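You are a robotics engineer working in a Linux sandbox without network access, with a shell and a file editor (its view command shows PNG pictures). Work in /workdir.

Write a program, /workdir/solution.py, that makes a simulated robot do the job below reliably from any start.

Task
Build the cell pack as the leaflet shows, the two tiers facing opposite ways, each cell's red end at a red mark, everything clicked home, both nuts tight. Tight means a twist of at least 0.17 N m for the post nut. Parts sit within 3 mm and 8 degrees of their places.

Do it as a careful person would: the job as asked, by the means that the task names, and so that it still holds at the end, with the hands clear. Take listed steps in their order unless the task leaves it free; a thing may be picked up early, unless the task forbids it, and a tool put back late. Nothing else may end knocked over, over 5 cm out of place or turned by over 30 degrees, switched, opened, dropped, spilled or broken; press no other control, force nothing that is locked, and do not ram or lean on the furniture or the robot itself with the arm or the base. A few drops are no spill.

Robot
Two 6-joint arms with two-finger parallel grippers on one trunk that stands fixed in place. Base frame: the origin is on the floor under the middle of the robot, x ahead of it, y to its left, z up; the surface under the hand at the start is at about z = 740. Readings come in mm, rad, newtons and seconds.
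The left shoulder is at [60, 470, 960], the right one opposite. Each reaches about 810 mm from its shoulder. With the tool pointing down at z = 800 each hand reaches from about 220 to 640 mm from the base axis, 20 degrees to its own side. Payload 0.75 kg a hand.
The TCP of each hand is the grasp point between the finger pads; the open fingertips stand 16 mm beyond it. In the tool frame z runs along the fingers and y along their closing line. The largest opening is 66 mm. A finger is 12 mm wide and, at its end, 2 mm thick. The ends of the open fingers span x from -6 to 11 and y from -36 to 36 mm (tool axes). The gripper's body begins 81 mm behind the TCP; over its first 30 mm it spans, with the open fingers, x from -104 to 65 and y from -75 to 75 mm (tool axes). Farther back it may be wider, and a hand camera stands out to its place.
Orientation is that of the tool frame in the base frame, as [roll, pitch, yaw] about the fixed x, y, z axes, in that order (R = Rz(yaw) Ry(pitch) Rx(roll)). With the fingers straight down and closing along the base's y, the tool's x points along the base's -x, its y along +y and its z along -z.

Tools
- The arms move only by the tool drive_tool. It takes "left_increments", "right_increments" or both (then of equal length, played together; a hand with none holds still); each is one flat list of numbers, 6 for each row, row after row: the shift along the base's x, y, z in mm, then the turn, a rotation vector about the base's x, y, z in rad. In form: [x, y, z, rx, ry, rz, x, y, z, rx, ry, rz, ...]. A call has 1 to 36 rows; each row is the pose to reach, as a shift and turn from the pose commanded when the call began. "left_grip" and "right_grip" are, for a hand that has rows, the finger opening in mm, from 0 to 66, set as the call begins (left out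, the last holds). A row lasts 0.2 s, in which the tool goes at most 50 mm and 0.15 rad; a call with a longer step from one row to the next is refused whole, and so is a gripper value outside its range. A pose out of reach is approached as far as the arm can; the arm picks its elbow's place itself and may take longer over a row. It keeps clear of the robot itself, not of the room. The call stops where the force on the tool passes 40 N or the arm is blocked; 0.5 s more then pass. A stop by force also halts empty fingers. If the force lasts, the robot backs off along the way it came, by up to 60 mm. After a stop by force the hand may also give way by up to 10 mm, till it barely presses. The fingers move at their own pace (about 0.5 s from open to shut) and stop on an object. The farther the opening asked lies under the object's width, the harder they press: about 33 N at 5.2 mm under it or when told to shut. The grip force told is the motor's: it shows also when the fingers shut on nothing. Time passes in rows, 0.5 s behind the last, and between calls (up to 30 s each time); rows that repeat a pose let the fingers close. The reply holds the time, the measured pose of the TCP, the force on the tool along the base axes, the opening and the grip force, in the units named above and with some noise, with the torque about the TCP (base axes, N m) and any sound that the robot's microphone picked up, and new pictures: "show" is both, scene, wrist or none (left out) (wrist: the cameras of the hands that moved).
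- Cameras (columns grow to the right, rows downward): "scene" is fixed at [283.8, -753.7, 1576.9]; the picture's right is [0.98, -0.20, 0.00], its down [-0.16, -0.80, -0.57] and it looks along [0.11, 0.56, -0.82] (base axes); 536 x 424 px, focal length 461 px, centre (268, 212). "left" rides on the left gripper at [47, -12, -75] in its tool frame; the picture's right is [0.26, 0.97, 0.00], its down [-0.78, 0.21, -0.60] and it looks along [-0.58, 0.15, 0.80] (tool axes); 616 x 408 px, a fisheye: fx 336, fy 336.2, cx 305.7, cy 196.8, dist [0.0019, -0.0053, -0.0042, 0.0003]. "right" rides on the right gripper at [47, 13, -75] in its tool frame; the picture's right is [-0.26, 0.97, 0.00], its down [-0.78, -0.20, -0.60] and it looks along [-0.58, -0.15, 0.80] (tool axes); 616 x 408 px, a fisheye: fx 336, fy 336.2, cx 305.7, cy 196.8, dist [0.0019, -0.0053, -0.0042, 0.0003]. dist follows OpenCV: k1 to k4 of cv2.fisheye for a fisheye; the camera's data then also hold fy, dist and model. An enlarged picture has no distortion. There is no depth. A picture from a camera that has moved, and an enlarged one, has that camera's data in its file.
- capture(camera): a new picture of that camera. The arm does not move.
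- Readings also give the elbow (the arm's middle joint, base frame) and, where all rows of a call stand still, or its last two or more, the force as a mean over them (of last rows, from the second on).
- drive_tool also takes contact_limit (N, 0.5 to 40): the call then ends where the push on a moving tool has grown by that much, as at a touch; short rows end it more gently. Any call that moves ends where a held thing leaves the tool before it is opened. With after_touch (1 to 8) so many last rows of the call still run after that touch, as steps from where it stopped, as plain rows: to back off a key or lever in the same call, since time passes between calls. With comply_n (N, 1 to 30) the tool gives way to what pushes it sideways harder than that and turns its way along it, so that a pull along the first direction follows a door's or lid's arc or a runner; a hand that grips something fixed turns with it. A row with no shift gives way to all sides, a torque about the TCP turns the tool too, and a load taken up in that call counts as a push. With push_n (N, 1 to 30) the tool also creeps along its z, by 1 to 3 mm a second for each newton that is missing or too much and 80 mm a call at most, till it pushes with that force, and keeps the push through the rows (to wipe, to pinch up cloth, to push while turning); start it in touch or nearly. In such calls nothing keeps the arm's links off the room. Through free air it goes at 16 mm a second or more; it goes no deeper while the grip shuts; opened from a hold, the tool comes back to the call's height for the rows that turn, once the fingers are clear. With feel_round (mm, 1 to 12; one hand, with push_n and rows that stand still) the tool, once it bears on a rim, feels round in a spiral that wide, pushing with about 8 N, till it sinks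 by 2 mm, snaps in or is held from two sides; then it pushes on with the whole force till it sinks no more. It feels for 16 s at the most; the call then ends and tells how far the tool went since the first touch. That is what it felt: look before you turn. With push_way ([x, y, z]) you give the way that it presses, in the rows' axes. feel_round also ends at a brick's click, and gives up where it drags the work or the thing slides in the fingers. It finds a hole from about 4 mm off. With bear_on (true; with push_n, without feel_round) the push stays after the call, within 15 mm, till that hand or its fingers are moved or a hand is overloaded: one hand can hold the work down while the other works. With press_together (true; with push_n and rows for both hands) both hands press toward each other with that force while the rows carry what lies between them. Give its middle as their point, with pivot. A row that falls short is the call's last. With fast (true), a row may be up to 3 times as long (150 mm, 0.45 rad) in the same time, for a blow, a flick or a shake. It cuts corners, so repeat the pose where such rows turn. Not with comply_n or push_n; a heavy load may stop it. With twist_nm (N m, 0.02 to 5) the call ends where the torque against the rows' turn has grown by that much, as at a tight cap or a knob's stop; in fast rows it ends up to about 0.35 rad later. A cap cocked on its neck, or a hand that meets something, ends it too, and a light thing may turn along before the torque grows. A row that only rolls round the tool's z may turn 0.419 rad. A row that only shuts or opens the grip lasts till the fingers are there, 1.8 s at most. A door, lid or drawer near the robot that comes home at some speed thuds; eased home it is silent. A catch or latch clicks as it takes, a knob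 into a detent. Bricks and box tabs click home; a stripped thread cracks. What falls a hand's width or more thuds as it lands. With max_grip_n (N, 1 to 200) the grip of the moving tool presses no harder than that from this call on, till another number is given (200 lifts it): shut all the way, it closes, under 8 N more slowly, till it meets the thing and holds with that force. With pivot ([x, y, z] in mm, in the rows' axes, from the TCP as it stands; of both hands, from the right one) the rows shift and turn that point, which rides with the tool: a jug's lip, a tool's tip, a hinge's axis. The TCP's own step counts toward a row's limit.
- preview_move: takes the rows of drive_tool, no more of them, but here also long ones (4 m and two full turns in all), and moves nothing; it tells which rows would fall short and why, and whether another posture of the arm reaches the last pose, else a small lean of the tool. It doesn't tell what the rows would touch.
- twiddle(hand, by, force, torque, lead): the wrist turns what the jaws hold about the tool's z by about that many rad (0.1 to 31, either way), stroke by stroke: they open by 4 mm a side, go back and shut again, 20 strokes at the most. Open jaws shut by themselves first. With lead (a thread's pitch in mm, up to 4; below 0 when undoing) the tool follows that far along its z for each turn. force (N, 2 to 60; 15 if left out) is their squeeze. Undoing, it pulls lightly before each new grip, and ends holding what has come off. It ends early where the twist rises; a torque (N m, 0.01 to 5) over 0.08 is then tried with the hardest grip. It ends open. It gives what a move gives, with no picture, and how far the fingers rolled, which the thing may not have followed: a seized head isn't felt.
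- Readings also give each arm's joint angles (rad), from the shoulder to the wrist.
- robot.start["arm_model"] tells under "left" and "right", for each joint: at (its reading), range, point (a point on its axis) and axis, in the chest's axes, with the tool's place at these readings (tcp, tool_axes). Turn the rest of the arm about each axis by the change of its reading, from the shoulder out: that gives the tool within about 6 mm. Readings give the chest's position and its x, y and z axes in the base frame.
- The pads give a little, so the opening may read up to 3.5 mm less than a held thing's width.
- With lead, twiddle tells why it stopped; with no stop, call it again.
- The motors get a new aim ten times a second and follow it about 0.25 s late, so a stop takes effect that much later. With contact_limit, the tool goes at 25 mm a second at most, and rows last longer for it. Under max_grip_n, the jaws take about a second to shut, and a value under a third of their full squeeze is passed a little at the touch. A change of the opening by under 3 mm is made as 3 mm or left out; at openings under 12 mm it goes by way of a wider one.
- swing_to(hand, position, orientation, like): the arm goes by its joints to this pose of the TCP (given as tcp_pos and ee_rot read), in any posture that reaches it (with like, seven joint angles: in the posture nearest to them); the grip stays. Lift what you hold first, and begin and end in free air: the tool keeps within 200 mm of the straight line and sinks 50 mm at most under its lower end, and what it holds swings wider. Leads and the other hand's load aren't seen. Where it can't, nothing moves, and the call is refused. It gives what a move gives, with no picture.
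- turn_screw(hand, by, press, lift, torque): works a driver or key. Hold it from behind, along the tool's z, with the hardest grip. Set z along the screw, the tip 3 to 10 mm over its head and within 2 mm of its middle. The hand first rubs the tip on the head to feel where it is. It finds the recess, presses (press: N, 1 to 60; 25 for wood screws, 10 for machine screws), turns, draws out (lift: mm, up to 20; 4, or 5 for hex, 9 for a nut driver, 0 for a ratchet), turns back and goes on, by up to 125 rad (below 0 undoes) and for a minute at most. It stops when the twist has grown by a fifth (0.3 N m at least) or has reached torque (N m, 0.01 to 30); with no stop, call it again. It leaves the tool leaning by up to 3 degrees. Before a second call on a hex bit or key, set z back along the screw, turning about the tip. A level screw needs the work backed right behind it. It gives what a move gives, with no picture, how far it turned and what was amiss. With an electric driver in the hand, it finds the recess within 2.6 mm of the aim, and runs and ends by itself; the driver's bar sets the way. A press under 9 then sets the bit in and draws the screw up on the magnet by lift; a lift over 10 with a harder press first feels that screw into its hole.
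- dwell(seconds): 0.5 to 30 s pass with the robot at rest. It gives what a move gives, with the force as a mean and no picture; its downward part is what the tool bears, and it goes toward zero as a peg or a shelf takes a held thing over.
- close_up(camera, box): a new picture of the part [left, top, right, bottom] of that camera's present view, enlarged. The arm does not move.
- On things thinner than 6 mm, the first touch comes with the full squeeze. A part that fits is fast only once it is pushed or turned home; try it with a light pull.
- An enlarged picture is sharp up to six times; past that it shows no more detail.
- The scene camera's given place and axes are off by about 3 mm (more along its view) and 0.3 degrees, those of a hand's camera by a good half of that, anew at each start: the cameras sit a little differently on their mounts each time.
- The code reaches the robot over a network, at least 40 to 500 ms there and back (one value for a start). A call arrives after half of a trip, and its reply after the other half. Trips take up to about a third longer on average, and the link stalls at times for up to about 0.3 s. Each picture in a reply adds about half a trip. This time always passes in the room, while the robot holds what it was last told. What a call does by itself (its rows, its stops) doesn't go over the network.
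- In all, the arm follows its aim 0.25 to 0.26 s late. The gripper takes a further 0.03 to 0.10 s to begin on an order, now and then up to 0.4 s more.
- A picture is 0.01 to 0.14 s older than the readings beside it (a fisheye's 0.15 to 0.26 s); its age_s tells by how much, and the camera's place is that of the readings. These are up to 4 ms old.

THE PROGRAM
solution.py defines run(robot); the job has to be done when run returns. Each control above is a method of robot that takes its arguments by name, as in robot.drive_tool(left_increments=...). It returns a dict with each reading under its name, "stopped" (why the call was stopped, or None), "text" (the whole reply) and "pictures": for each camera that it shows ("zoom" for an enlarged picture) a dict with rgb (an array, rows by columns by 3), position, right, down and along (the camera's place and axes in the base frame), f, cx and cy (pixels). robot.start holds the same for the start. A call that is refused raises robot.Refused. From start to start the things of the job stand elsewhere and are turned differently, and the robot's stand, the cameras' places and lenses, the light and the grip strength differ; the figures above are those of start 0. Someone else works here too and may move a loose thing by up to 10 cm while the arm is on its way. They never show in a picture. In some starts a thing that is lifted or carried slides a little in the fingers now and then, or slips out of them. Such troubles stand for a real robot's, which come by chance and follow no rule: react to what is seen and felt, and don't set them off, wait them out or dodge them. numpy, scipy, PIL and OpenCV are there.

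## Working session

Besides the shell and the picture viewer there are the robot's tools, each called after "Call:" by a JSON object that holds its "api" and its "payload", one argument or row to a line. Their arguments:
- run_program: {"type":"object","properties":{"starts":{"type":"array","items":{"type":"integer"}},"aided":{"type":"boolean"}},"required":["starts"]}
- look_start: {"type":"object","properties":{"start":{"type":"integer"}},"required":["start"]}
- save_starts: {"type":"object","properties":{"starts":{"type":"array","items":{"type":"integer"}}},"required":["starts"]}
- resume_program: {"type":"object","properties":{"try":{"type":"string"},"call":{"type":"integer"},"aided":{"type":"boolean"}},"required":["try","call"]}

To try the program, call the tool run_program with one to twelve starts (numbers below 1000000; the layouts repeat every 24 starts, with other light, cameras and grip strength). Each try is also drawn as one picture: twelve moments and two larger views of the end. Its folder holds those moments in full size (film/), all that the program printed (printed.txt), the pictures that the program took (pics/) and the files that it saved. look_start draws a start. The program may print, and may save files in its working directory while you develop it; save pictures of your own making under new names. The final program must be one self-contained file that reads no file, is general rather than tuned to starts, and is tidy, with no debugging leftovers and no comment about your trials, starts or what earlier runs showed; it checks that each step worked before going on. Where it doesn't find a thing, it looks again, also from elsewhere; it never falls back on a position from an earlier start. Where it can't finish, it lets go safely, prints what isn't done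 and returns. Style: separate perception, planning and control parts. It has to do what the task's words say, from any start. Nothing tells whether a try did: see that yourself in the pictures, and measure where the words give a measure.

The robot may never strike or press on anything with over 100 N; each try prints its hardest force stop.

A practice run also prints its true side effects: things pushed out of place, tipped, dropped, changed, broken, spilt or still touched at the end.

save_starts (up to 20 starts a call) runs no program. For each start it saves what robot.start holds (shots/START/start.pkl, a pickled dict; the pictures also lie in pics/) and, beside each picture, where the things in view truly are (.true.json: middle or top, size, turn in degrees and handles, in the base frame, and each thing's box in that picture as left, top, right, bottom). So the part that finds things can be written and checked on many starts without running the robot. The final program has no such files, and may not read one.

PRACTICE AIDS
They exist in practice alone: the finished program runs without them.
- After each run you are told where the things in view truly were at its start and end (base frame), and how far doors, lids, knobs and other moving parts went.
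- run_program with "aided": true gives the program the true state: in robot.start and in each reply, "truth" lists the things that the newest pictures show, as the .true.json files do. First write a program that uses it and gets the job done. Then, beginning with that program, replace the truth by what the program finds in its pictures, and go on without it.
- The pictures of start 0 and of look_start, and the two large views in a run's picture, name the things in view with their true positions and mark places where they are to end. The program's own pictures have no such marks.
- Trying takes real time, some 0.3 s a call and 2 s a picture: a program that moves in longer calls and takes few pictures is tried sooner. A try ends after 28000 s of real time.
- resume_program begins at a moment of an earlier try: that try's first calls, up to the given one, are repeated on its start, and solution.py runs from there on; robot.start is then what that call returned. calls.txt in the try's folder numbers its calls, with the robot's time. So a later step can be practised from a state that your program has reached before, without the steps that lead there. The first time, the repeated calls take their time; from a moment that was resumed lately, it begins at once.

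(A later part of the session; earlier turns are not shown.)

```bash
cd /workdir; cat > dev/base0.py <<'EOF'
import numpy as np, cv2, pickle, json
from scipy.spatial.transform import Rotation as Rot
def Rm(rpy): return Rot.from_euler('xyz',rpy).as_matrix()
def Rv(w): return Rot.from_rotvec(w).as_matrix()
def logR(R): return Rot.from_matrix(R).as_rotvec()
DOWN=np.diag([-1.,1,-1])
def Rz(a): c,s=np.cos(a),np.sin(a); return np.array([[c,-s,0],[s,c,0],[0,0,1.]])
def Ry(a): c,s=np.cos(a),np.sin(a); return np.array([[c,0,s],[0,1.,0],[-s,0,c]])
def Rx(a): c,s=np.cos(a),np.sin(a); return np.array([[1.,0,0],[0,c,-s],[0,s,c]])
SH={'left':np.array([60,470,960.]),'right':np.array([60,-470,960.])}
SG={'left':np.array([-1,1,1,-1,1,-1.]),'right':np.ones(6)}
LO=np.array([-3.054,-1.815,0.035,-3.054,-1.832,-3.054]);HI=np.array([3.054,1.221,3.106,3.054,2.199,3.054])
L1=np.hypot(59.55,300);A1=np.arctan2(59.55,300);L2=300.;L3=199.7
def ik(h,p,R):
    W=p-L3*R[:,2]-SH[h]; D=np.linalg.norm(W)
    if D>L1+L2: return None
    q1=np.arctan2(W[1],W[0]); r=np.hypot(W[0],W[1])
    e=np.arccos(np.clip((D*D-L1*L1-L2*L2)/(2*L1*L2),-1,1))
    q2=np.arctan2(r,W[2])-np.arctan2(L2*np.sin(e),L1+L2*np.cos(e))-A1; q3=e+A1
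    M=(Rz(q1)@Ry(q2+q3)).T@R
    q5=np.arccos(np.clip(M[2,2],-1,1)); q4=np.arctan2(M[1,2],M[0,2]); q6=np.arctan2(M[2,1],-M[2,0])
    return np.array([q1,q2,q3,q4,q5,q6])*SG[h]
def margin(h,p,R):
    q=ik(h,p,R)
    if q is None: return -1
    return min((q-LO).min(),(HI-q).min(),q[2]-0.45,q[4]-0.2)
class A:
    def __init__(s,robot,h):
        s.r=robot;s.h=h;s.last=robot.start
        s.p=np.array(robot.start[h+'_tcp_pos']);s.R=Rm(robot.start[h+'_ee_rot'])
    def go(s,p,R=None,step=40,hold=2,grip=None,**kw):
        R=s.R if R is None else R
        p=np.array(p,float)
        d=p-s.p; w=logR(R@s.R.T)
        n=int(max(1,np.ceil(np.linalg.norm(d)/step),np.ceil(np.linalg.norm(w)/0.14)))
        rows=[np.r_[d,w]*min(1,(i+1)/n) for i in range(n+hold)]
        m=min(margin(s.h,s.p+r[:3],Rv(r[3:])@s.R) for r in rows)
        if m<0: print('margin',m)
        if grip is not None: kw[s.h+'_grip']=grip
        s.last=s.r.drive_tool(**{s.h+'_increments':[float(x) for x in np.ravel(rows)]},**kw)
        s.p=p;s.R=R
        s.got=np.array(s.last[s.h+'_tcp_pos'])
        print(s.h,'cmd',np.round(s.p,1),'err',np.round(s.got-p,1),np.round(np.degrees(logR(Rm(s.last[s.h+'_ee_rot'])@R.T)),2),s.last[s.h+'_force'],s.last[s.h+'_finger_gap'],s.last['stopped'])
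        return s.last
    def swing(s,p,R):
        q=ik(s.h,np.array(p,float),R)
        s.last=s.r.swing_to(hand=s.h,position=[float(x) for x in p],orientation=[float(x) for x in Rot.from_matrix(R).as_euler('xyz')],like=[float(x) for x in np.insert(q,2,0)])
        s.p=np.array(p,float);s.R=R
        s.got=np.array(s.last[s.h+'_tcp_pos'])
        print(s.h,'swing',np.round(s.p,1),'err',np.round(s.got-p,1),np.round(np.degrees(logR(Rm(s.last[s.h+'_ee_rot'])@R.T)),2),s.last['stopped'])
def pix(pic,P):
    d=np.array(P,float)-pic['position']
    v=np.array([d@pic['right'],d@pic['down'],d@pic['along']])
    r=np.hypot(v[0],v[1]);th=np.arctan2(r,v[2])
    return pic['cx']+pic['f']*th*v[0]/r, pic['cy']+pic['f']*th*v[1]/r
def viewpose(h,P,az,tilt,dist,clear=825):
    # camera at azimuth az (direction from target to camera), tilt from vertical
    cam=np.array([47,13 if h=='right' else -12,-75.])
    c=np.array(P,float)+dist*np.array([np.cos(az)*np.sin(tilt),np.sin(az)*np.sin(tilt),np.cos(tilt)])
    dv=(np.array(P)-c)/dist
    best=None
    for zt in (40,80):
      tgt=np.array([0,0,zt]); d=(tgt-cam)/np.linalg.norm(tgt-cam)
      R0=Rot.align_vectors([dv],[d])[0].as_matrix()
      for roll in np.arange(0,6.28,0.1):
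        R=Rv(dv*roll)@R0; p=c-R@cam
        m=margin(h,p,R)
        if m<0.05: continue
        pts=np.array([[0,36,16],[0,-36,16],[65,75,-81],[65,-75,-81],[-104,75,-81],[-104,-75,-81.]])@R.T+p
        if pts[:,2].min()<clear or pts[:,0].max()>660: continue
        q=ik(h,p,R)
        sc=min(m,0.3)-0.05*abs(q[5])-0.1*abs(q[3])-zt/1000
        if best is None or sc>best[0]: best=(sc,p,R)
    return best
def view(a,P,az,tilt,dist,halves,clear=825,tag=''):
    b=viewpose(a.h,P,np.radians(az),np.radians(tilt),dist,clear)
    if b is None: print('no view',P,az,tilt,dist); return
    _,p,R=b
    if np.linalg.norm(logR(R@a.R.T))>0.8 or np.linalg.norm(p-a.p)>100:
        a.go(a.p+[-10,0,40]); a.swing(p+[-10,0,40],R) if margin(a.h,p+[-10,0,40],R)>0 else a.swing(p,R)
    r=a.go(p,R,show='wrist',hold=3)
    u,v=pix(r['pictures'][a.h],P)
    out={'wide':r['pictures'][a.h],'read':{k:v for k,v in r.items() if k not in('pictures','text')},'zoom':[]}
    for half in halves:
        hw=half/dist*336
        vv=max(v,hw)
        out['zoom'].append(a.r.close_up(camera=a.h,box=[int(u-hw),int(vv-hw),int(u+hw),int(vv+hw)])['pictures']['zoom'])
    pickle.dump(out,open(f'view_{tag}.pkl','wb'))
EOF
cat > dev/e1.py <<'EOF'
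B=np.array([520,-122,770.]);D=np.array([519,-392,770.]);U=np.array([527,148,765.])
V=[('right',B,200,15,300,[135],'b0'),('right',B+[0,-60,0],200,10,190,[70],'b1'),('right',B+[0,60,0],220,20,190,[70],'b2'),('right',B+[0,-60,0],180,50,230,[70],'b3'),
('right',B+[0,-60,0],270,55,230,[70],'b4'),('right',B+[0,-60,0],320,35,200,[70],'b5'),
('right',D,180,5,280,[130],'d0'),('right',D,180,5,170,[50],'d1'),('right',D,180,50,220,[70],'d2'),('right',D,270,50,220,[70],'d3'),('right',D+[-25,-50,0],200,15,170,[25],'d4'),
('left',U,170,10,280,[130],'u0'),('left',U+[0,50,0],180,50,220,[70],'u1'),('left',U+[0,50,0],90,55,220,[70],'u2'),('left',U+[0,50,0],40,30,200,[70],'u3')]
def run(robot):
    L=A(robot,'left');R=A(robot,'right')
    L.go([300,400,1000],DOWN)
    for v in V:
        if v[0]=='left' and R.p[0]>301: R.go([300,-400,1000],DOWN)
        view(L if v[0]=='left' else R,*v[1:6],tag=v[6])
EOF
cat dev/base0.py dev/e1.py > solution.py; python3 -c "
from solution import *
np.set_printoptions(precision=3,suppress=True)
d=pickle.load(open('shots/0/start.pkl','rb'))
for h in ('left','right'): print(ik(h,np.array(d[h+'_tcp_pos']),Rm(d[h+'_ee_rot'])),d[h+'_joint angles'])
for v in V:
    b=viewpose(v[0],v[1],np.radians(v[2]),np.radians(v[3]),v[4]); print(v[-1],None if b is None else (b[1],ik(v[0],b[1],b[2])))
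"
```

```text
[0.934 0.435 1.119 0.003 1.602 0.933] [0.934, 0.435, 0.0, 1.121, 0.002, 1.602, 0.932]
[ 0.872  0.1    1.357 -0.002  1.695  0.874] [0.873, 0.099, 0.0, 1.356, -0.002, 1.696, 0.873]
b0 (array([ 483.286, -144.282,  978.103]), array([0.573, 0.703, 0.793, 0.225, 1.675, 0.512]))
b1 (array([ 518.761, -188.898,  872.865]), array([0.484, 0.907, 0.77 , 0.178, 1.64 , 0.247]))
b2 (array([508.072, -88.321, 868.971]), array([0.597, 0.92 , 0.772, 0.332, 1.393, 0.45 ]))
b3 (array([ 420.009, -174.271,  871.615]), array([ 0.905,  0.42 ,  1.745, -0.679,  0.927,  0.609]))
b4 (array([ 530.104, -291.42 ,  861.152]), array([ 0.119,  0.76 ,  1.227,  0.663,  1.425, -1.337]))
b5 (array([ 558.284, -216.471,  870.572]), array([ 0.396,  0.893,  0.799,  0.21 ,  1.509, -2.438]))
d0 (array([ 517.772, -393.341,  962.54 ]), array([ 0.134,  0.627,  0.996,  0.077,  1.824, -0.044]))
d1 (array([ 527.149, -394.887,  852.94 ]), array([0.115, 0.745, 1.156, 0.106, 1.538, 0.008]))
d2 (array([ 426.67 , -384.271,  865.187]), array([ 0.432,  0.102,  2.278, -0.861,  0.524,  0.441]))
d3 (array([ 529.197, -485.45 ,  863.852]), array([-0.224,  0.775,  1.154,  0.463,  1.623, -1.542]))
d4 (array([ 488.988, -446.854,  853.097]), array([ 0.041,  0.5  ,  1.573,  0.029,  1.218, -0.416]))
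u0 (array([507.481, 161.529, 956.202]), array([0.501, 0.763, 0.767, 0.283, 1.657, 0.766]))
u1 (array([435.441, 193.645, 861.308]), array([ 0.812,  0.39 ,  1.816, -0.633,  0.773,  0.752]))
u2 (array([535.429, 298.671, 851.437]), array([ 0.112,  0.755,  1.253,  0.644,  1.364, -1.453]))
u3 (array([559.45 , 225.54 , 869.805]), array([ 0.414,  0.873,  0.829,  0.115,  1.49 , -2.305]))
```

Call:
{"api": "run_program", "payload": {
  "starts": [0]
}}

```text
start 0: the program ran to its end; ended at 96 s after 62 calls; force stops 0; side effects: none; picture: runs/006_start0/film.png
truly, at the start (base frame, mm): pack base middle [520.0, -122.0, 782.0], turned -91.0 degrees; upper cell holder middle [527.0, 148.0, 761.0], turned 89.0 degrees; fuse deck middle [519.0, -392.0, 767.0], turned -91.0 degrees; lithium cell middle [333.0, 23.0, 759.0], turned 10.0 degrees; lithium cell middle [442.0, 91.0, 759.0], turned 15.0 degrees; lithium cell middle [377.0, 131.0, 759.0], turned 89.0 degrees; lithium cell middle [266.0, 127.0, 749.0], turned 0.0 degrees; lithium cell middle [334.0, 272.0, 759.0], turned 149.0 degrees; lithium cell middle [427.0, 278.0, 759.0], turned -144.0 degrees; lithium cell middle [308.0, -295.0, 759.0], turned -87.0 degrees; lithium cell middle [370.0, -332.0, 759.0], turned -91.0 degrees; lithium cell middle [255.0, -393.0, 749.0], turned 32.0 degrees; lithium cell middle [369.0, -408.0, 759.0], turned -91.0 degrees; lithium cell middle [441.0, -463.0, 759.0], turned 166.0 degrees; lithium cell middle [291.0, -506.0, 749.0], turned 177.0 degrees; post nut middle [401.0, -210.0, 758.0], turned 174.0 degrees
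truly, at the end (base frame, mm): pack base middle [520.0, -122.0, 782.0], turned -91.0 degrees; upper cell holder middle [527.0, 148.0, 761.0], turned 89.0 degrees; fuse deck middle [519.0, -392.0, 767.0], turned -91.0 degrees; lithium cell middle [333.0, 23.0, 759.0], turned 10.0 degrees; lithium cell middle [442.0, 91.0, 759.0], turned 15.0 degrees; lithium cell middle [377.0, 131.0, 759.0], turned 89.0 degrees; lithium cell middle [266.0, 127.0, 749.0], turned 0.0 degrees; lithium cell middle [334.0, 272.0, 759.0], turned 149.0 degrees; lithium cell middle [427.0, 278.0, 759.0], turned -144.0 degrees; lithium cell middle [308.0, -295.0, 759.0], turned -87.0 degrees; lithium cell middle [370.0, -332.0, 759.0], turned -91.0 degrees; lithium cell middle [255.0, -393.0, 749.0], turned 32.0 degrees; lithium cell middle [369.0, -408.0, 759.0], turned -91.0 degrees; lithium cell middle [441.0, -463.0, 759.0], turned 166.0 degrees; lithium cell middle [291.0, -506.0, 749.0], turned 177.0 degrees; post nut middle [401.0, -210.0, 758.0], turned 174.0 degrees
07.8 -393.3 1002.5] err [  2.3   1.5 -20.4] [-0.33  2.08  0.2 ] None
right cmd [ 517.8 -393.3  962.5] err [-0.2  1.9 -2.9] [-0.04  0.38 -0.13] [4.7, 0.5, 5.1] 66.0 None
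right cmd [ 507.8 -393.3 1002.5] err [ -0.8  -0.5 -23.7] [-0.51  2.98  0.08] [-3.6, -0.4, -7.1] 66.0 None
right swing [ 517.1 -394.9  892.9] err [-0.4  0.4 -1.5] [0.02 0.18 0.39] None
right cmd [ 527.1 -394.9  852.9] err [-3.6  0.4 -5.2] [-0.08  0.57  0.  ] [-1.7, -0.1, 3.1] 66.0 None
right cmd [ 517.1 -394.9  892.9] err [ -3.3  -0.7 -22. ] [-0.13  2.06  0.2 ] [18.1, 1.3, -2.8] 66.0 None
right swing [ 416.7 -384.3  905.2] err [ -1.3  -1.8 -10.4] [-0.66  1.77 -0.35] None
right cmd [ 426.7 -384.3  865.2] err [ 0.  -0.5  0.2] [-0.04  0.31  0.03] [1.4, 1.6, 5.1] 66.0 None
right cmd [ 416.7 -384.3  905.2] err [ -4.5  -2.4 -13.8] [-0.85  2.3  -0.07] [0.3, -1.4, -7.1] 66.0 None
right swing [ 519.2 -485.5  903.9] err [-3.1  1.1 -7.1] [-0.4   0.96 -0.11] None
right cmd [ 529.2 -485.5  863.9] err [-4.8 -0.3 -6.6] [-0.05  1.32  0.04] [-17.4, 3.2, 1.9] 66.0 None
right cmd [ 519.2 -485.5  903.9] err [ -1.    0.5 -21.8] [0.17 2.2  0.2 ] [15.1, -2.9, -4.0] 66.0 None
right swing [ 479.  -446.9  893.1] err [ -2.8  -1.4 -15.7] [0.12 2.39 0.13] None
right cmd [ 489.  -446.9  853.1] err [-1.2 -0.3 -0.9] [ 0.03  0.37 -0.01] [3.0, -0.2, 4.5] 66.0 None
right cmd [ 300. -400. 1000.] err [ 1.4  0.  -6. ] [-0.32  1.2  -0.09] [9.3, 2.2, 2.2] 66.0 None
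left cmd [ 290.  400. 1040.] err [-0.4  2.   1.5] [-0.49  0.8   0.03] [2.0, 1.1, -5.5] 66.0 None
left swing [497.5 161.5 996.2] err [ 0.3  3.1 -7.5] [0.73 0.46 0.06] None
left cmd [507.5 161.5 956.2] err [-1.2  0.4 -3.9] [ 0.35  0.37 -0.08] [2.8, -1.9, 4.9] 66.0 None
left cmd [497.5 161.5 996.2] err [  1.1   3.2 -22.4] [1.49 2.06 0.18] [-5.0, 3.4, -5.6] 66.0 None
left swing [425.4 193.6 901.3] err [ -1.    3.3 -17.6] [1.35 1.98 0.89] None
left cmd [435.4 193.6 861.3] err [-1.8  0.4 -2.6] [ 0.34  0.11 -0.1 ] [0.8, -2.5, 4.2] 66.0 None
left cmd [425.4 193.6 901.3] err [ -2.7   6.  -20.2] [2.06 1.67 0.36] [1.2, -0.5, -6.3] 66.0 None
left swing [525.4 298.7 891.4] err [-3.9 -0.1 -7.6] [ 0.83  0.81 -0.02] None
left cmd [535.4 298.7 851.4] err [-5.6 -0.3 -7. ] [ 0.61  1.1  -0.22] [-14.5, 2.2, 2.7] 66.0 None
left cmd [525.4 298.7 891.4] err [ -4.2   0.2 -22.1] [ 0.55  2.3  -0.01] [12.1, -1.8, -4.2] 66.0 None
left swing [549.4 225.5 909.8] err [-1.8  2.1 -8.2] [0.26 1.03 0.65] None
left cmd [559.4 225.5 869.8] err [-3.2 -1.1 -4.3] [ 0.23  0.7  -0.01] [2.8, -1.9, 4.5] 66.0 None
```

```bash
cd /workdir; ls runs/006_start0; cat > dev/show.py <<'EOF'
import pickle,cv2,numpy as np
def ld(run,tag): return pickle.load(open(f'/workdir/runs/{run}/view_{tag}.pkl','rb'))
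def tile(ims,out,nc=2):
    h=max(i.shape[0] for i in ims);w=max(i.shape[1] for i in ims)
    nr=(len(ims)+nc-1)//nc
    S=np.zeros((nr*h,nc*w,3),np.uint8)
    for k,i in enumerate(ims): S[k//nc*h:k//nc*h+i.shape[0],k%nc*w:k%nc*w+i.shape[1]]=i
    cv2.imwrite(out,S[...,::-1])
EOF
python3 -c "
import sys;sys.path.insert(0,'dev')
from show import *
r='006_start0'
tile([ld(r,t)['zoom'][0]['rgb'] for t in 'b0 b1 b2 b3 b4 b5'.split()],'v/a.png',3)
tile([ld(r,t)['zoom'][0]['rgb'] for t in 'd0 d1 d2 d3 d4'.split()],'v/b.png',3)
tile([ld(r,t)['zoom'][0]['rgb'] for t in 'u0 u1 u2 u3'.split()],'v/c.png',2)
"
```

```text
calls.txt
film
film.png
pics
printed.txt
solution.py
view_b0.pkl
view_b1.pkl
view_b2.pkl
view_b3.pkl
view_b4.pkl
view_b5.pkl
view_d0.pkl
view_d1.pkl
view_d2.pkl
view_d3.pkl
view_d4.pkl
view_u0.pkl
view_u1.pkl
view_u2.pkl
view_u3.pkl
```

View /workdir/v/a.png

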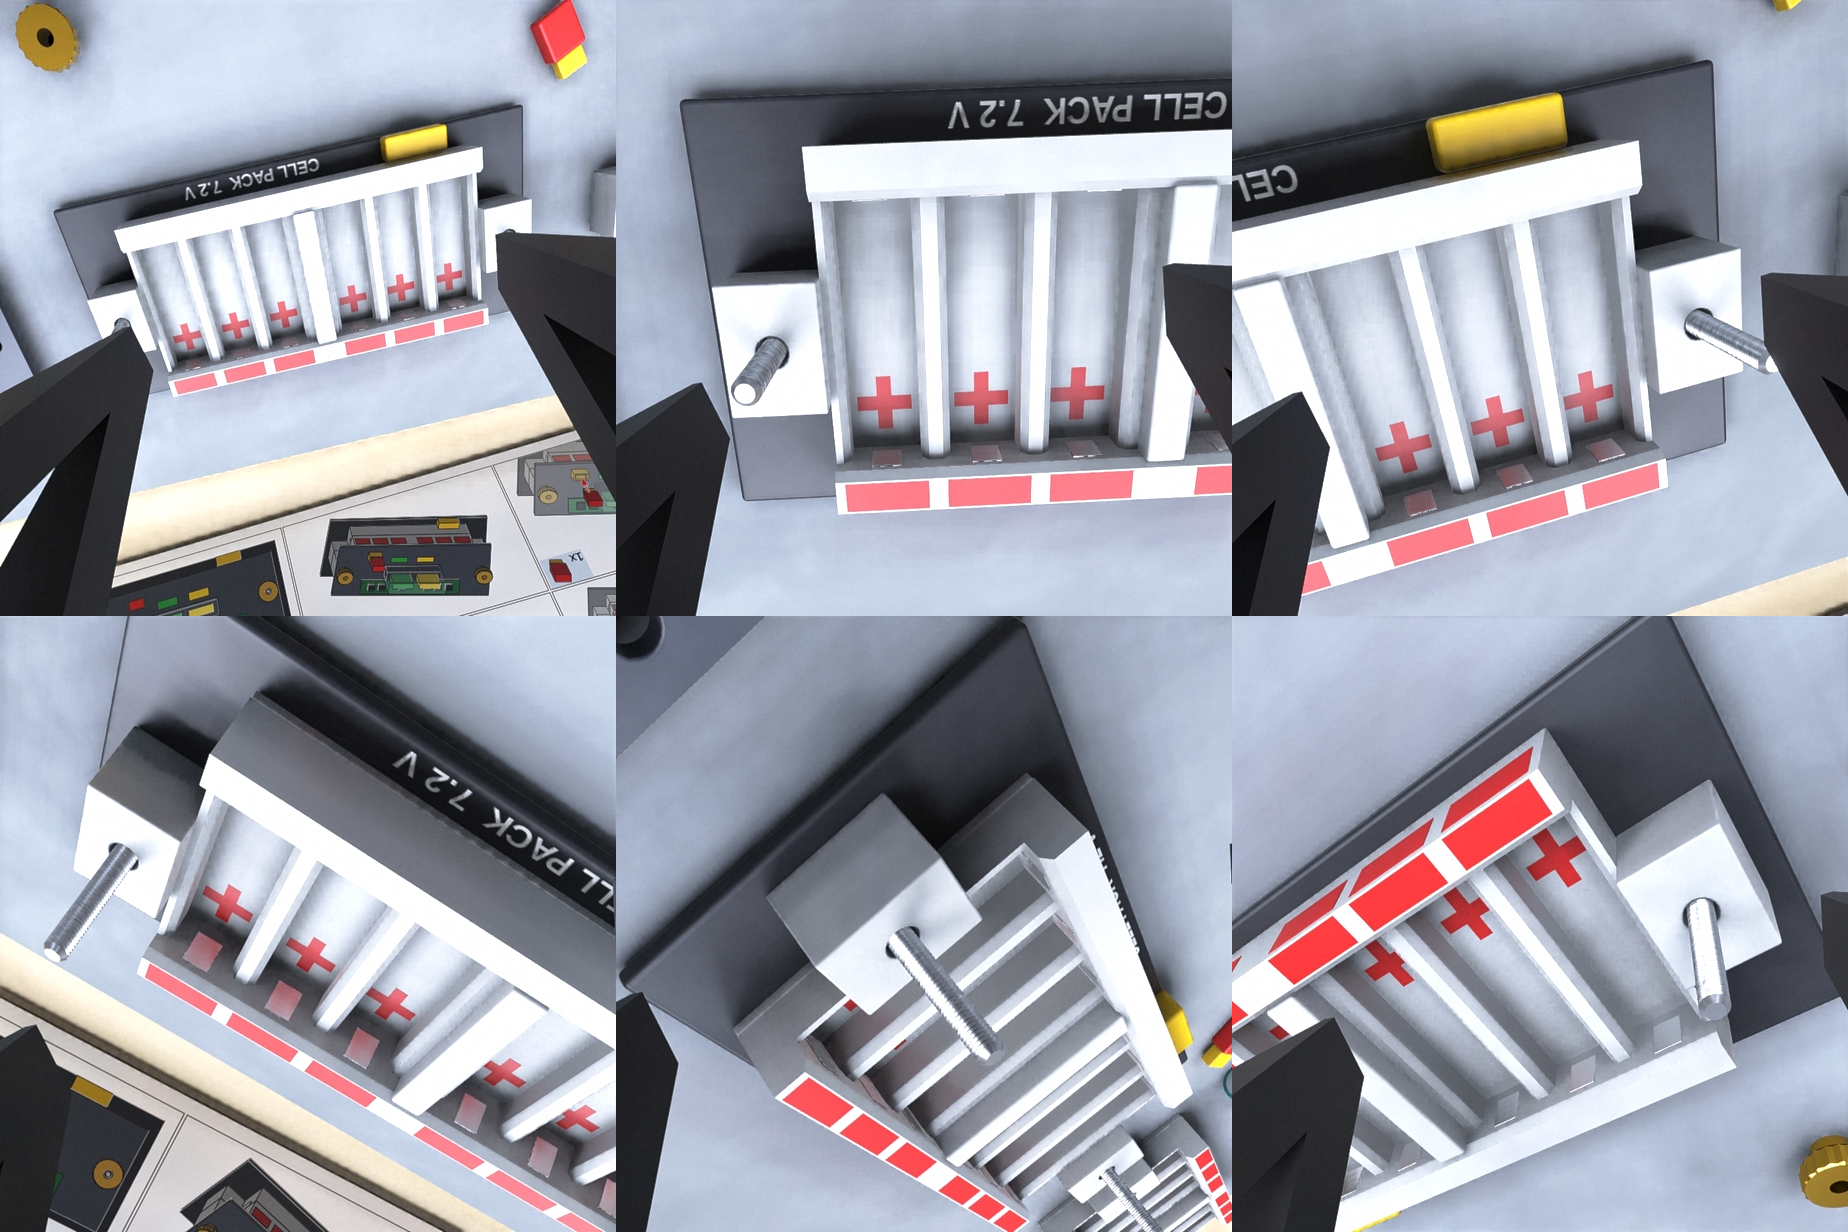

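View /workdir/v/b.png

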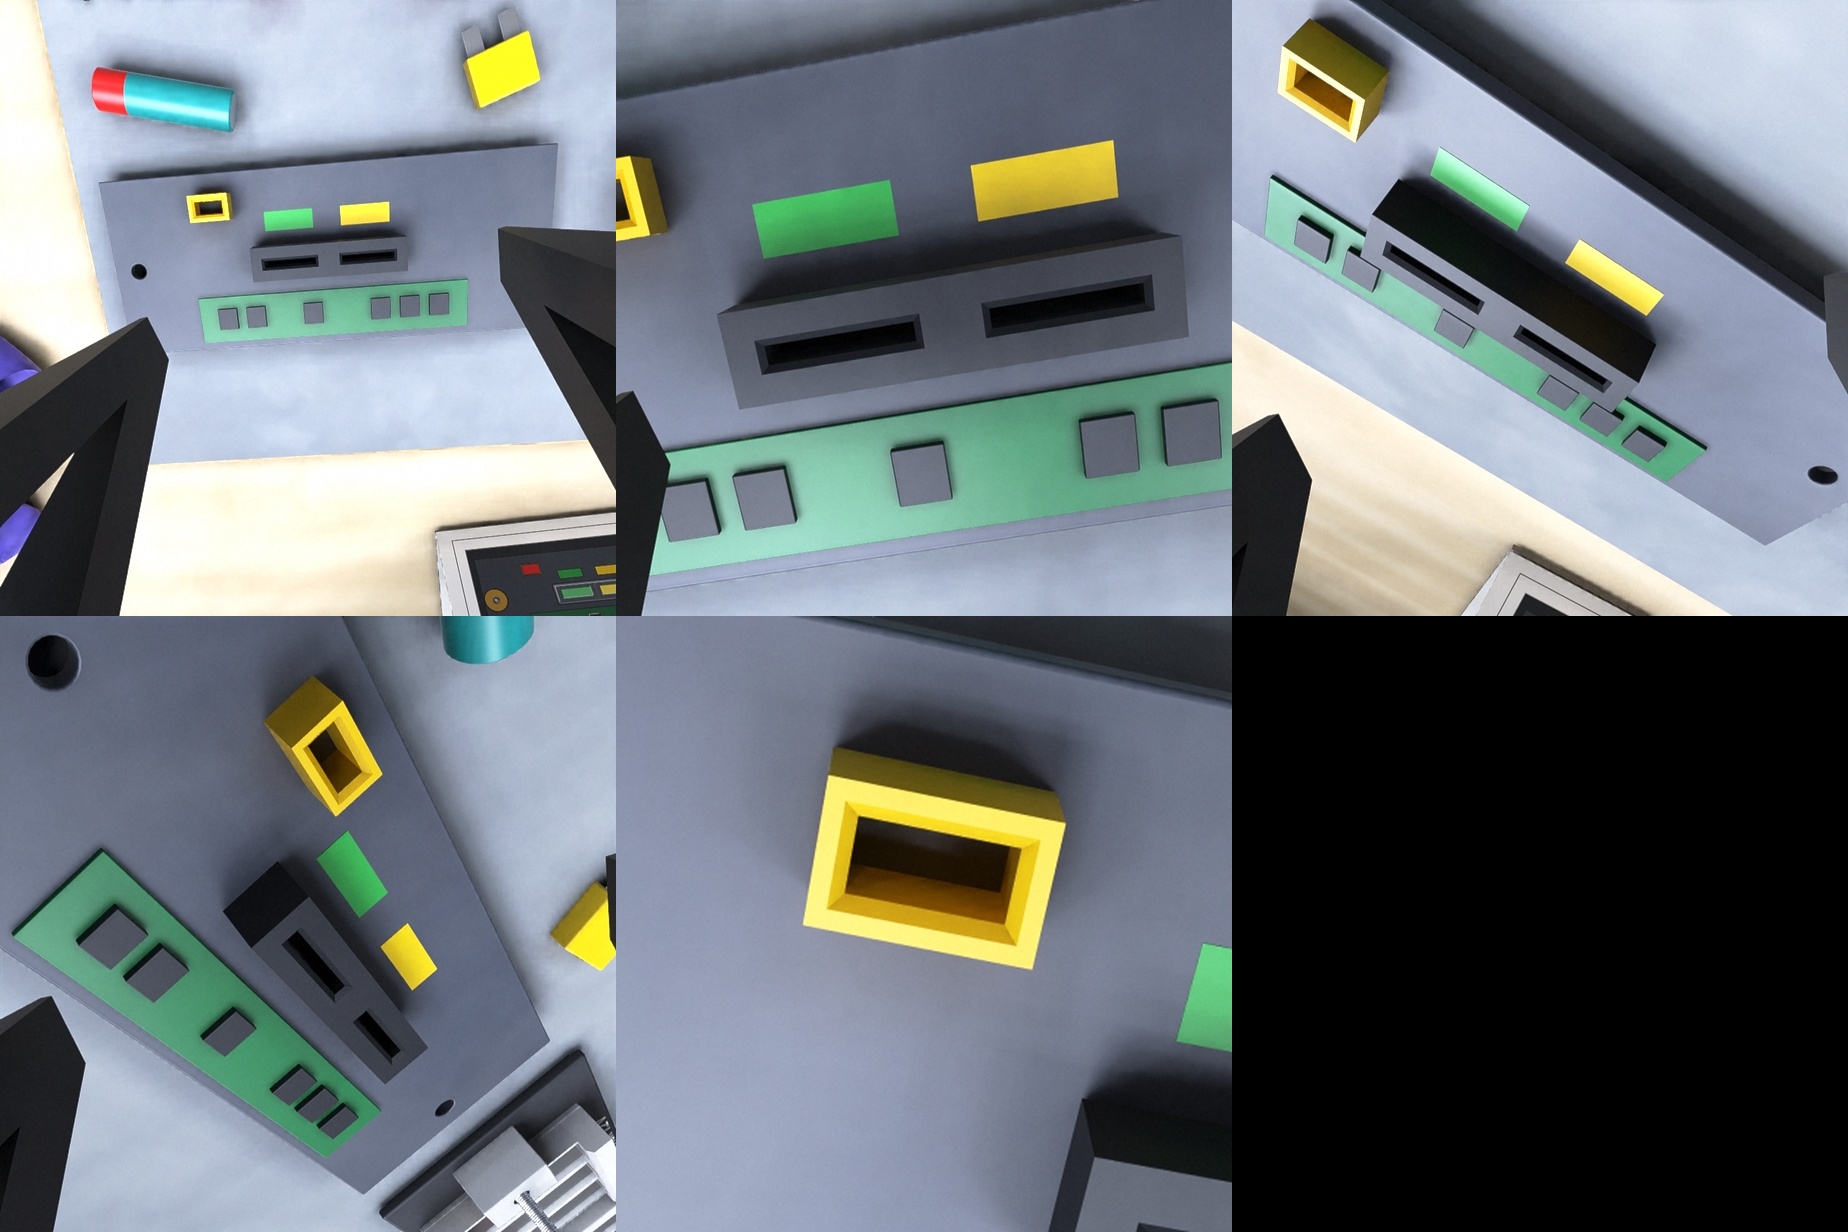

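View /workdir/v/c.png

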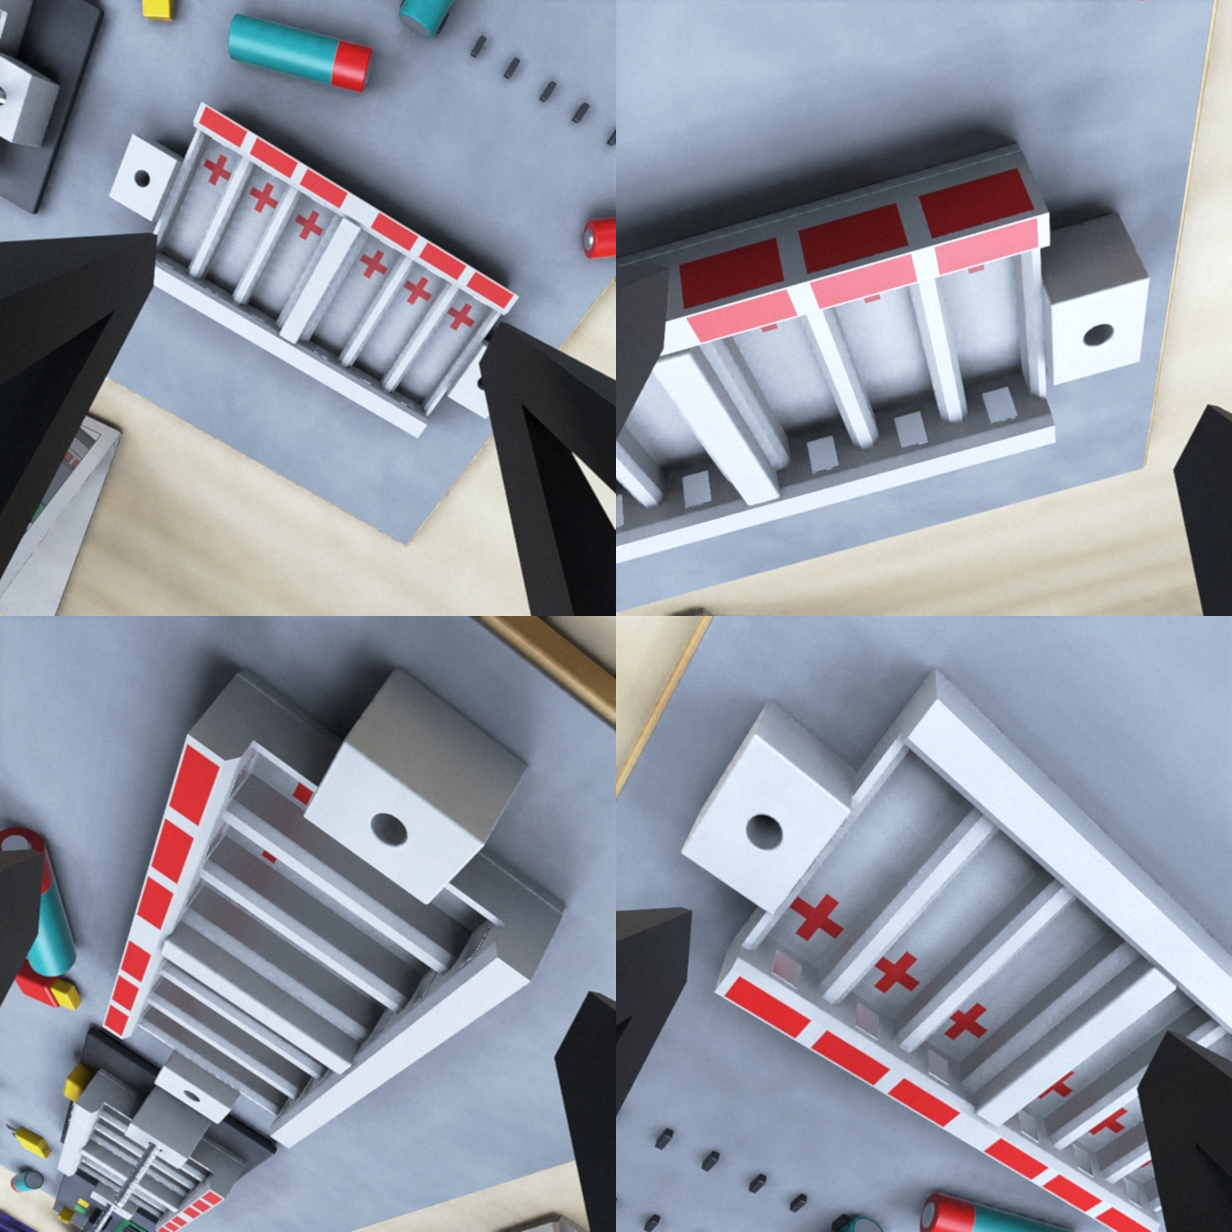

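```bash
cd /workdir; python3 -c "
import pickle,numpy as np
p=pickle.load(open('shots/0/start.pkl','rb'))['pictures']['scene']
for n,(u,v,z) in dict(y=(299,256,754),plug=(269,143,755),cover=(245,152,760),g=(213,177,745),n2=(250,234,758),s1=(243,197,755),s2=(240,180,755)).items():
    d=p['along']+p['right']*(u-p['cx'])/p['f']+p['down']*(v-p['cy'])/p['f']
    print(n,p['position']+d*(z-p['position'][2])/d[2])
"
cat > dev/e1.py <<'EOF'
Y=[437,-311,754];P=[439,5,755];C=[375,-18,760];G=[286,-79,745];N=[401,-210,758];S=[339,-125,755]
V=[('right',Y,200,5,160,[30],'y0'),('right',Y,270,55,170,[30],'y1'),('right',Y,20,50,170,[30],'y2'),
('right',N,200,5,160,[25],'n0'),('right',N,300,60,170,[25],'n1'),
('right',S,200,10,200,[70],'s0'),('right',S,330,50,200,[70],'s1'),
('right',G,300,45,160,[30],'g0'),
('right',C,220,10,200,[55],'c0'),('right',C,290,55,200,[55],'c1'),('right',C,200,45,200,[55],'c2'),
('right',P,220,10,160,[25],'p0'),('right',P,290,55,170,[25],'p1'),('right',P,200,50,170,[25],'p2'),('right',[370,-332,759],300,50,170,[45],'e0')]
def run(robot):
    L=A(robot,'left');R=A(robot,'right')
    L.go([300,400,1000],DOWN)
    for v in V:
        view(R,*v[1:6],tag=v[6],clear=800)
    R.go(R.p+[0,0,80])
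    R.swing([400,-250,900],DOWN)
    out={}
    for g in (66,40,20,0):
        r=R.go([400,-250,900],grip=g,hold=4,show='both')
        z=robot.close_up(camera='right',box=[200,60,410,270])
        u,v=pix(r['pictures']['scene'],R.got+[0,0,30])
        s=robot.close_up(camera='scene',box=[int(u-60),int(v-60),int(u+60),int(v+60)])
        out[g]=(r,z,s)
    pickle.dump(out,open('fingers.pkl','wb'))
EOF
cat dev/base0.py dev/e1.py > solution.py; python3 -c "
from solution import *
np.set_printoptions(precision=3,suppress=True)
for v in V:
    b=viewpose(v[0],v[1],np.radians(v[2]),np.radians(v[3]),v[4],800); print(v[-1],None if b is None else (b[1],ik(v[0],b[1],b[2])))
"
```

```text
y [ 437.58636946 -311.02222235  754.        ]
plug [439.77095498   7.97011317 755.        ]
cover [377.08815099 -13.94483194 760.        ]
g [292.66331187 -62.50652889 745.        ]
n2 [ 348.50178069 -241.57719584  758.        ]
s1 [ 350.52841022 -140.94979651  755.        ]
s2 [351.90579092 -91.7775306  755.        ]
y0 (array([ 445.927, -308.404,  827.   ]), array([ 0.384,  0.616,  1.491,  0.027,  1.347, -0.206]))
y1 (array([ 446.356, -366.981,  820.191]), array([-0.052,  0.523,  1.849,  0.762,  1.102, -2.023]))
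y2 (array([ 484.559, -298.304,  825.969]), array([0.358, 0.958, 0.919, 0.061, 1.837, 2.722]))
n0 (array([ 409.927, -207.404,  831.   ]), array([ 0.602,  0.658,  1.398,  0.094,  1.387, -0.01 ]))
n1 (array([ 439.902, -258.605,  819.048]), array([ 0.219,  0.723,  1.507,  0.684,  1.383, -2.107]))
s0 (array([ 333.107, -122.476,  867.816]), array([ 0.898,  0.575,  1.399,  0.016,  1.406, -0.001]))
s1 (array([ 411.449, -155.425,  836.203]), array([ 0.583,  0.905,  0.998,  0.358,  1.728, -1.764]))
g0 None
c0 (array([375.314, -27.805, 872.572]), array([0.87 , 0.894, 0.797, 0.222, 1.593, 0.391]))
c1 (array([415.09 , -94.519, 832.843]), array([ 0.56 ,  0.84 ,  1.196,  0.724,  1.375, -1.194]))
c2 (array([308.855, -36.94 , 849.637]), array([ 1.198,  0.535,  1.581, -0.491,  0.907,  0.596]))
p0 (array([440.282, -14.258, 826.014]), array([0.746, 0.904, 0.975, 0.435, 1.137, 1.083]))
p1 (array([462.125, -45.263, 822.391]), array([ 0.604,  0.921,  1.04 ,  0.72 ,  1.168, -1.713]))
p2 (array([389.461, -13.013, 819.616]), array([ 1.05 ,  0.684,  1.439, -0.471,  0.703,  0.745]))
e0 (array([ 402.718, -375.124,  822.432]), array([ 0.069,  0.503,  1.795,  0.383,  1.264, -2.118]))
```

```bash
cd /workdir; sed -i 's/G=\[286,-79,745\]/G=[293,-63,745]/; s/(.right.,G,300,45,160/("right",G,250,40,160/; s/S=\[339,-125,755\]/S=[351,-95,755]/' dev/e1.py; cat dev/base0.py dev/e1.py > solution.py
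```

```text
(no output)
```

Call:
{"api": "run_program", "payload": {
  "starts": [0]
}}

```text
start 0: the program ran to its end; ended at 120 s after 75 calls; force stops 0; side effects: none; picture: runs/007_start0/film.png
truly, at the start (base frame, mm): pack base middle [520.0, -122.0, 782.0], turned -91.0 degrees; upper cell holder middle [527.0, 148.0, 761.0], turned 89.0 degrees; fuse deck middle [519.0, -392.0, 767.0], turned -91.0 degrees; lithium cell middle [333.0, 23.0, 759.0], turned 10.0 degrees; lithium cell middle [442.0, 91.0, 759.0], turned 15.0 degrees; lithium cell middle [377.0, 131.0, 759.0], turned 89.0 degrees; lithium cell middle [266.0, 127.0, 749.0], turned 0.0 degrees; lithium cell middle [334.0, 272.0, 759.0], turned 149.0 degrees; lithium cell middle [427.0, 278.0, 759.0], turned -144.0 degrees; lithium cell middle [308.0, -295.0, 759.0], turned -87.0 degrees; lithium cell middle [370.0, -332.0, 759.0], turned -91.0 degrees; lithium cell middle [255.0, -393.0, 749.0], turned 32.0 degrees; lithium cell middle [369.0, -408.0, 759.0], turned -91.0 degrees; lithium cell middle [441.0, -463.0, 759.0], turned 166.0 degrees; lithium cell middle [291.0, -506.0, 749.0], turned 177.0 degrees; post nut middle [401.0, -210.0, 758.0], turned 174.0 degrees
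truly, at the end (base frame, mm): pack base middle [520.0, -122.0, 782.0], turned -91.0 degrees; upper cell holder middle [527.0, 148.0, 761.0], turned 89.0 degrees; fuse deck middle [519.0, -392.0, 767.0], turned -91.0 degrees; lithium cell middle [333.0, 23.0, 759.0], turned 10.0 degrees; lithium cell middle [442.0, 91.0, 759.0], turned 15.0 degrees; lithium cell middle [377.0, 131.0, 759.0], turned 89.0 degrees; lithium cell middle [266.0, 127.0, 749.0], turned 0.0 degrees; lithium cell middle [334.0, 272.0, 759.0], turned 149.0 degrees; lithium cell middle [427.0, 278.0, 759.0], turned -144.0 degrees; lithium cell middle [308.0, -295.0, 759.0], turned -87.0 degrees; lithium cell middle [370.0, -332.0, 759.0], turned -91.0 degrees; lithium cell middle [255.0, -393.0, 749.0], turned 32.0 degrees; lithium cell middle [369.0, -408.0, 759.0], turned -91.0 degrees; lithium cell middle [441.0, -463.0, 759.0], turned 166.0 degrees; lithium cell middle [291.0, -506.0, 749.0], turned 177.0 degrees; post nut middle [401.0, -210.0, 758.0], turned 174.0 degrees
 -0.04] [3.3, 4.3, -7.1] 66.0 None
right swing [365.3 -27.8 912.6] err [-2.5 -1.  -8. ] [-0.59  0.44  0.1 ] None
right cmd [375.3 -27.8 872.6] err [-1.5 -1.5 -3.7] [-0.35  0.24 -0.16] [2.2, 2.3, 4.3] 66.0 None
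right cmd [365.3 -27.8 912.6] err [ -1.   -5.5 -29.7] [-2.63  1.84 -0.13] [-1.1, -2.0, -6.6] 66.0 None
right swing [405.1 -94.5 872.8] err [ -4.3  -2.7 -23.4] [-1.89  2.12  0.3 ] None
right cmd [415.1 -94.5 832.8] err [-5.7 -3.7 -7.6] [-1.13  0.99  0.27] [-14.8, -8.5, 3.4] 66.0 None
right cmd [405.1 -94.5 872.8] err [ -1.   -3.4 -23.6] [-1.45  1.92 -0.15] [14.3, 9.8, -5.5] 66.0 None
right swing [298.9 -36.9 889.6] err [ -1.4  -4.3 -20.4] [-2.33  1.37 -0.02] None
right cmd [308.9 -36.9 849.6] err [-2.6 -0.6 -2.5] [-0.38  0.54  0.23] [0.4, 3.6, 4.4] 66.0 None
right cmd [298.9 -36.9 889.6] err [ -1.   -6.4 -24.7] [-2.77  1.35  0.03] [-0.7, -2.3, -7.4] 66.0 None
right swing [430.3 -14.3 866. ] err [-3.6 -2.8 -9.4] [-1.21  0.6   0.37] None
right cmd [440.3 -14.3 826. ] err [-4.2 -3.2 -9. ] [-1.27  1.08  0.24] [-14.6, -12.6, 3.7] 66.0 None
right cmd [430.3 -14.3 866. ] err [ -1.2  -3.5 -28.7] [-1.96  2.    0.02] [12.6, 12.2, -4.0] 66.0 None
right swing [452.1 -45.3 862.4] err [ -4.5  -3.2 -27.5] [-1.81  2.03  0.12] None
right cmd [462.1 -45.3 822.4] err [-5.4 -3.5 -9.4] [-0.96  1.02  0.23] [-15.5, -10.3, 3.1] 66.0 None
right cmd [452.1 -45.3 862.4] err [ -2.2  -2.9 -27.4] [-1.41  1.86 -0.01] [15.8, 11.0, -5.3] 66.0 None
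right swing [379.5 -13.  859.6] err [ -2.   -5.2 -25. ] [-2.61  1.47 -0.23] None
right cmd [389.5 -13.  819.6] err [-1.6 -0.6 -3.6] [-0.58  0.28 -0.06] [0.1, 1.0, 4.7] 66.0 None
right cmd [379.5 -13.  859.6] err [ -1.   -4.7 -24.5] [-2.02  1.05 -0.25] [7.6, 12.3, -4.8] 66.0 None
right swing [ 392.7 -375.1  862.4] err [ -2.4  -0.4 -12.1] [-0.57  1.69  0.1 ] None
right cmd [ 402.7 -375.1  822.4] err [-6.2 -0.3 -2.3] [-0.47  1.08  0.3 ] [-11.5, -0.6, 2.6] 66.0 None
right cmd [ 402.7 -375.1  902.4] err [ -8.8   0.  -15.3] [-0.21  2.57  0.14] [-2.6, 1.5, -6.8] 66.0 None
right swing [ 400. -250.  900.] err [ -1.7  -2.1 -14.8] [-0.89  1.78  0.11] None
right cmd [ 400. -250.  900.] err [ -2.   -2.1 -14.6] [-0.89  1.78  0.11] [7.5, 3.9, -3.7] 66.0 None
right cmd [ 400. -250.  900.] err [ -2.4  -2.1 -14.1] [-0.89  1.72  0.1 ] [7.8, 4.5, -1.5] 40.0 None
right cmd [ 400. -250.  900.] err [ -2.7  -2.1 -13.9] [-0.89  1.72  0.1 ] [7.5, 5.1, -2.4] 20.0 None
right cmd [ 400. -250.  900.] err [ -3.   -2.8 -13.6] [-1.18  1.72  0.11] [4.0, 2.4, -2.1] 0.0 None
```

```bash
cd /workdir; python3 -c "
import sys;sys.path.insert(0,'dev')
from show import *
r='007_start0'
import os
T=[t for t in 'y0 y1 y2 n0 n1 s0 s1 g0 c0 c1 c2 p0 p1 p2 e0'.split() if os.path.exists(f'runs/{r}/view_{t}.pkl')]
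print(T)
tile([cv2.resize(ld(r,t)['zoom'][0]['rgb'],None,fx=.6,fy=.6,interpolation=cv2.INTER_AREA) for t in T],'v/a.png',5)
F=pickle.load(open(f'runs/{r}/fingers.pkl','rb'))
s=lambda i:cv2.resize(i,None,fx=.7,fy=.7,interpolation=cv2.INTER_AREA)
tile([s(F[g][0]['pictures']['right']['rgb']) for g in F]+[s(F[g][1]['pictures']['zoom']['rgb']) for g in F]+[s(F[g][2]['pictures']['zoom']['rgb']) for g in F],'v/b.png',4)
"
```

```text
['y0', 'y1', 'y2', 'n0', 'n1', 's0', 's1', 'g0', 'c0', 'c1', 'c2', 'p0', 'p1', 'p2', 'e0']
```

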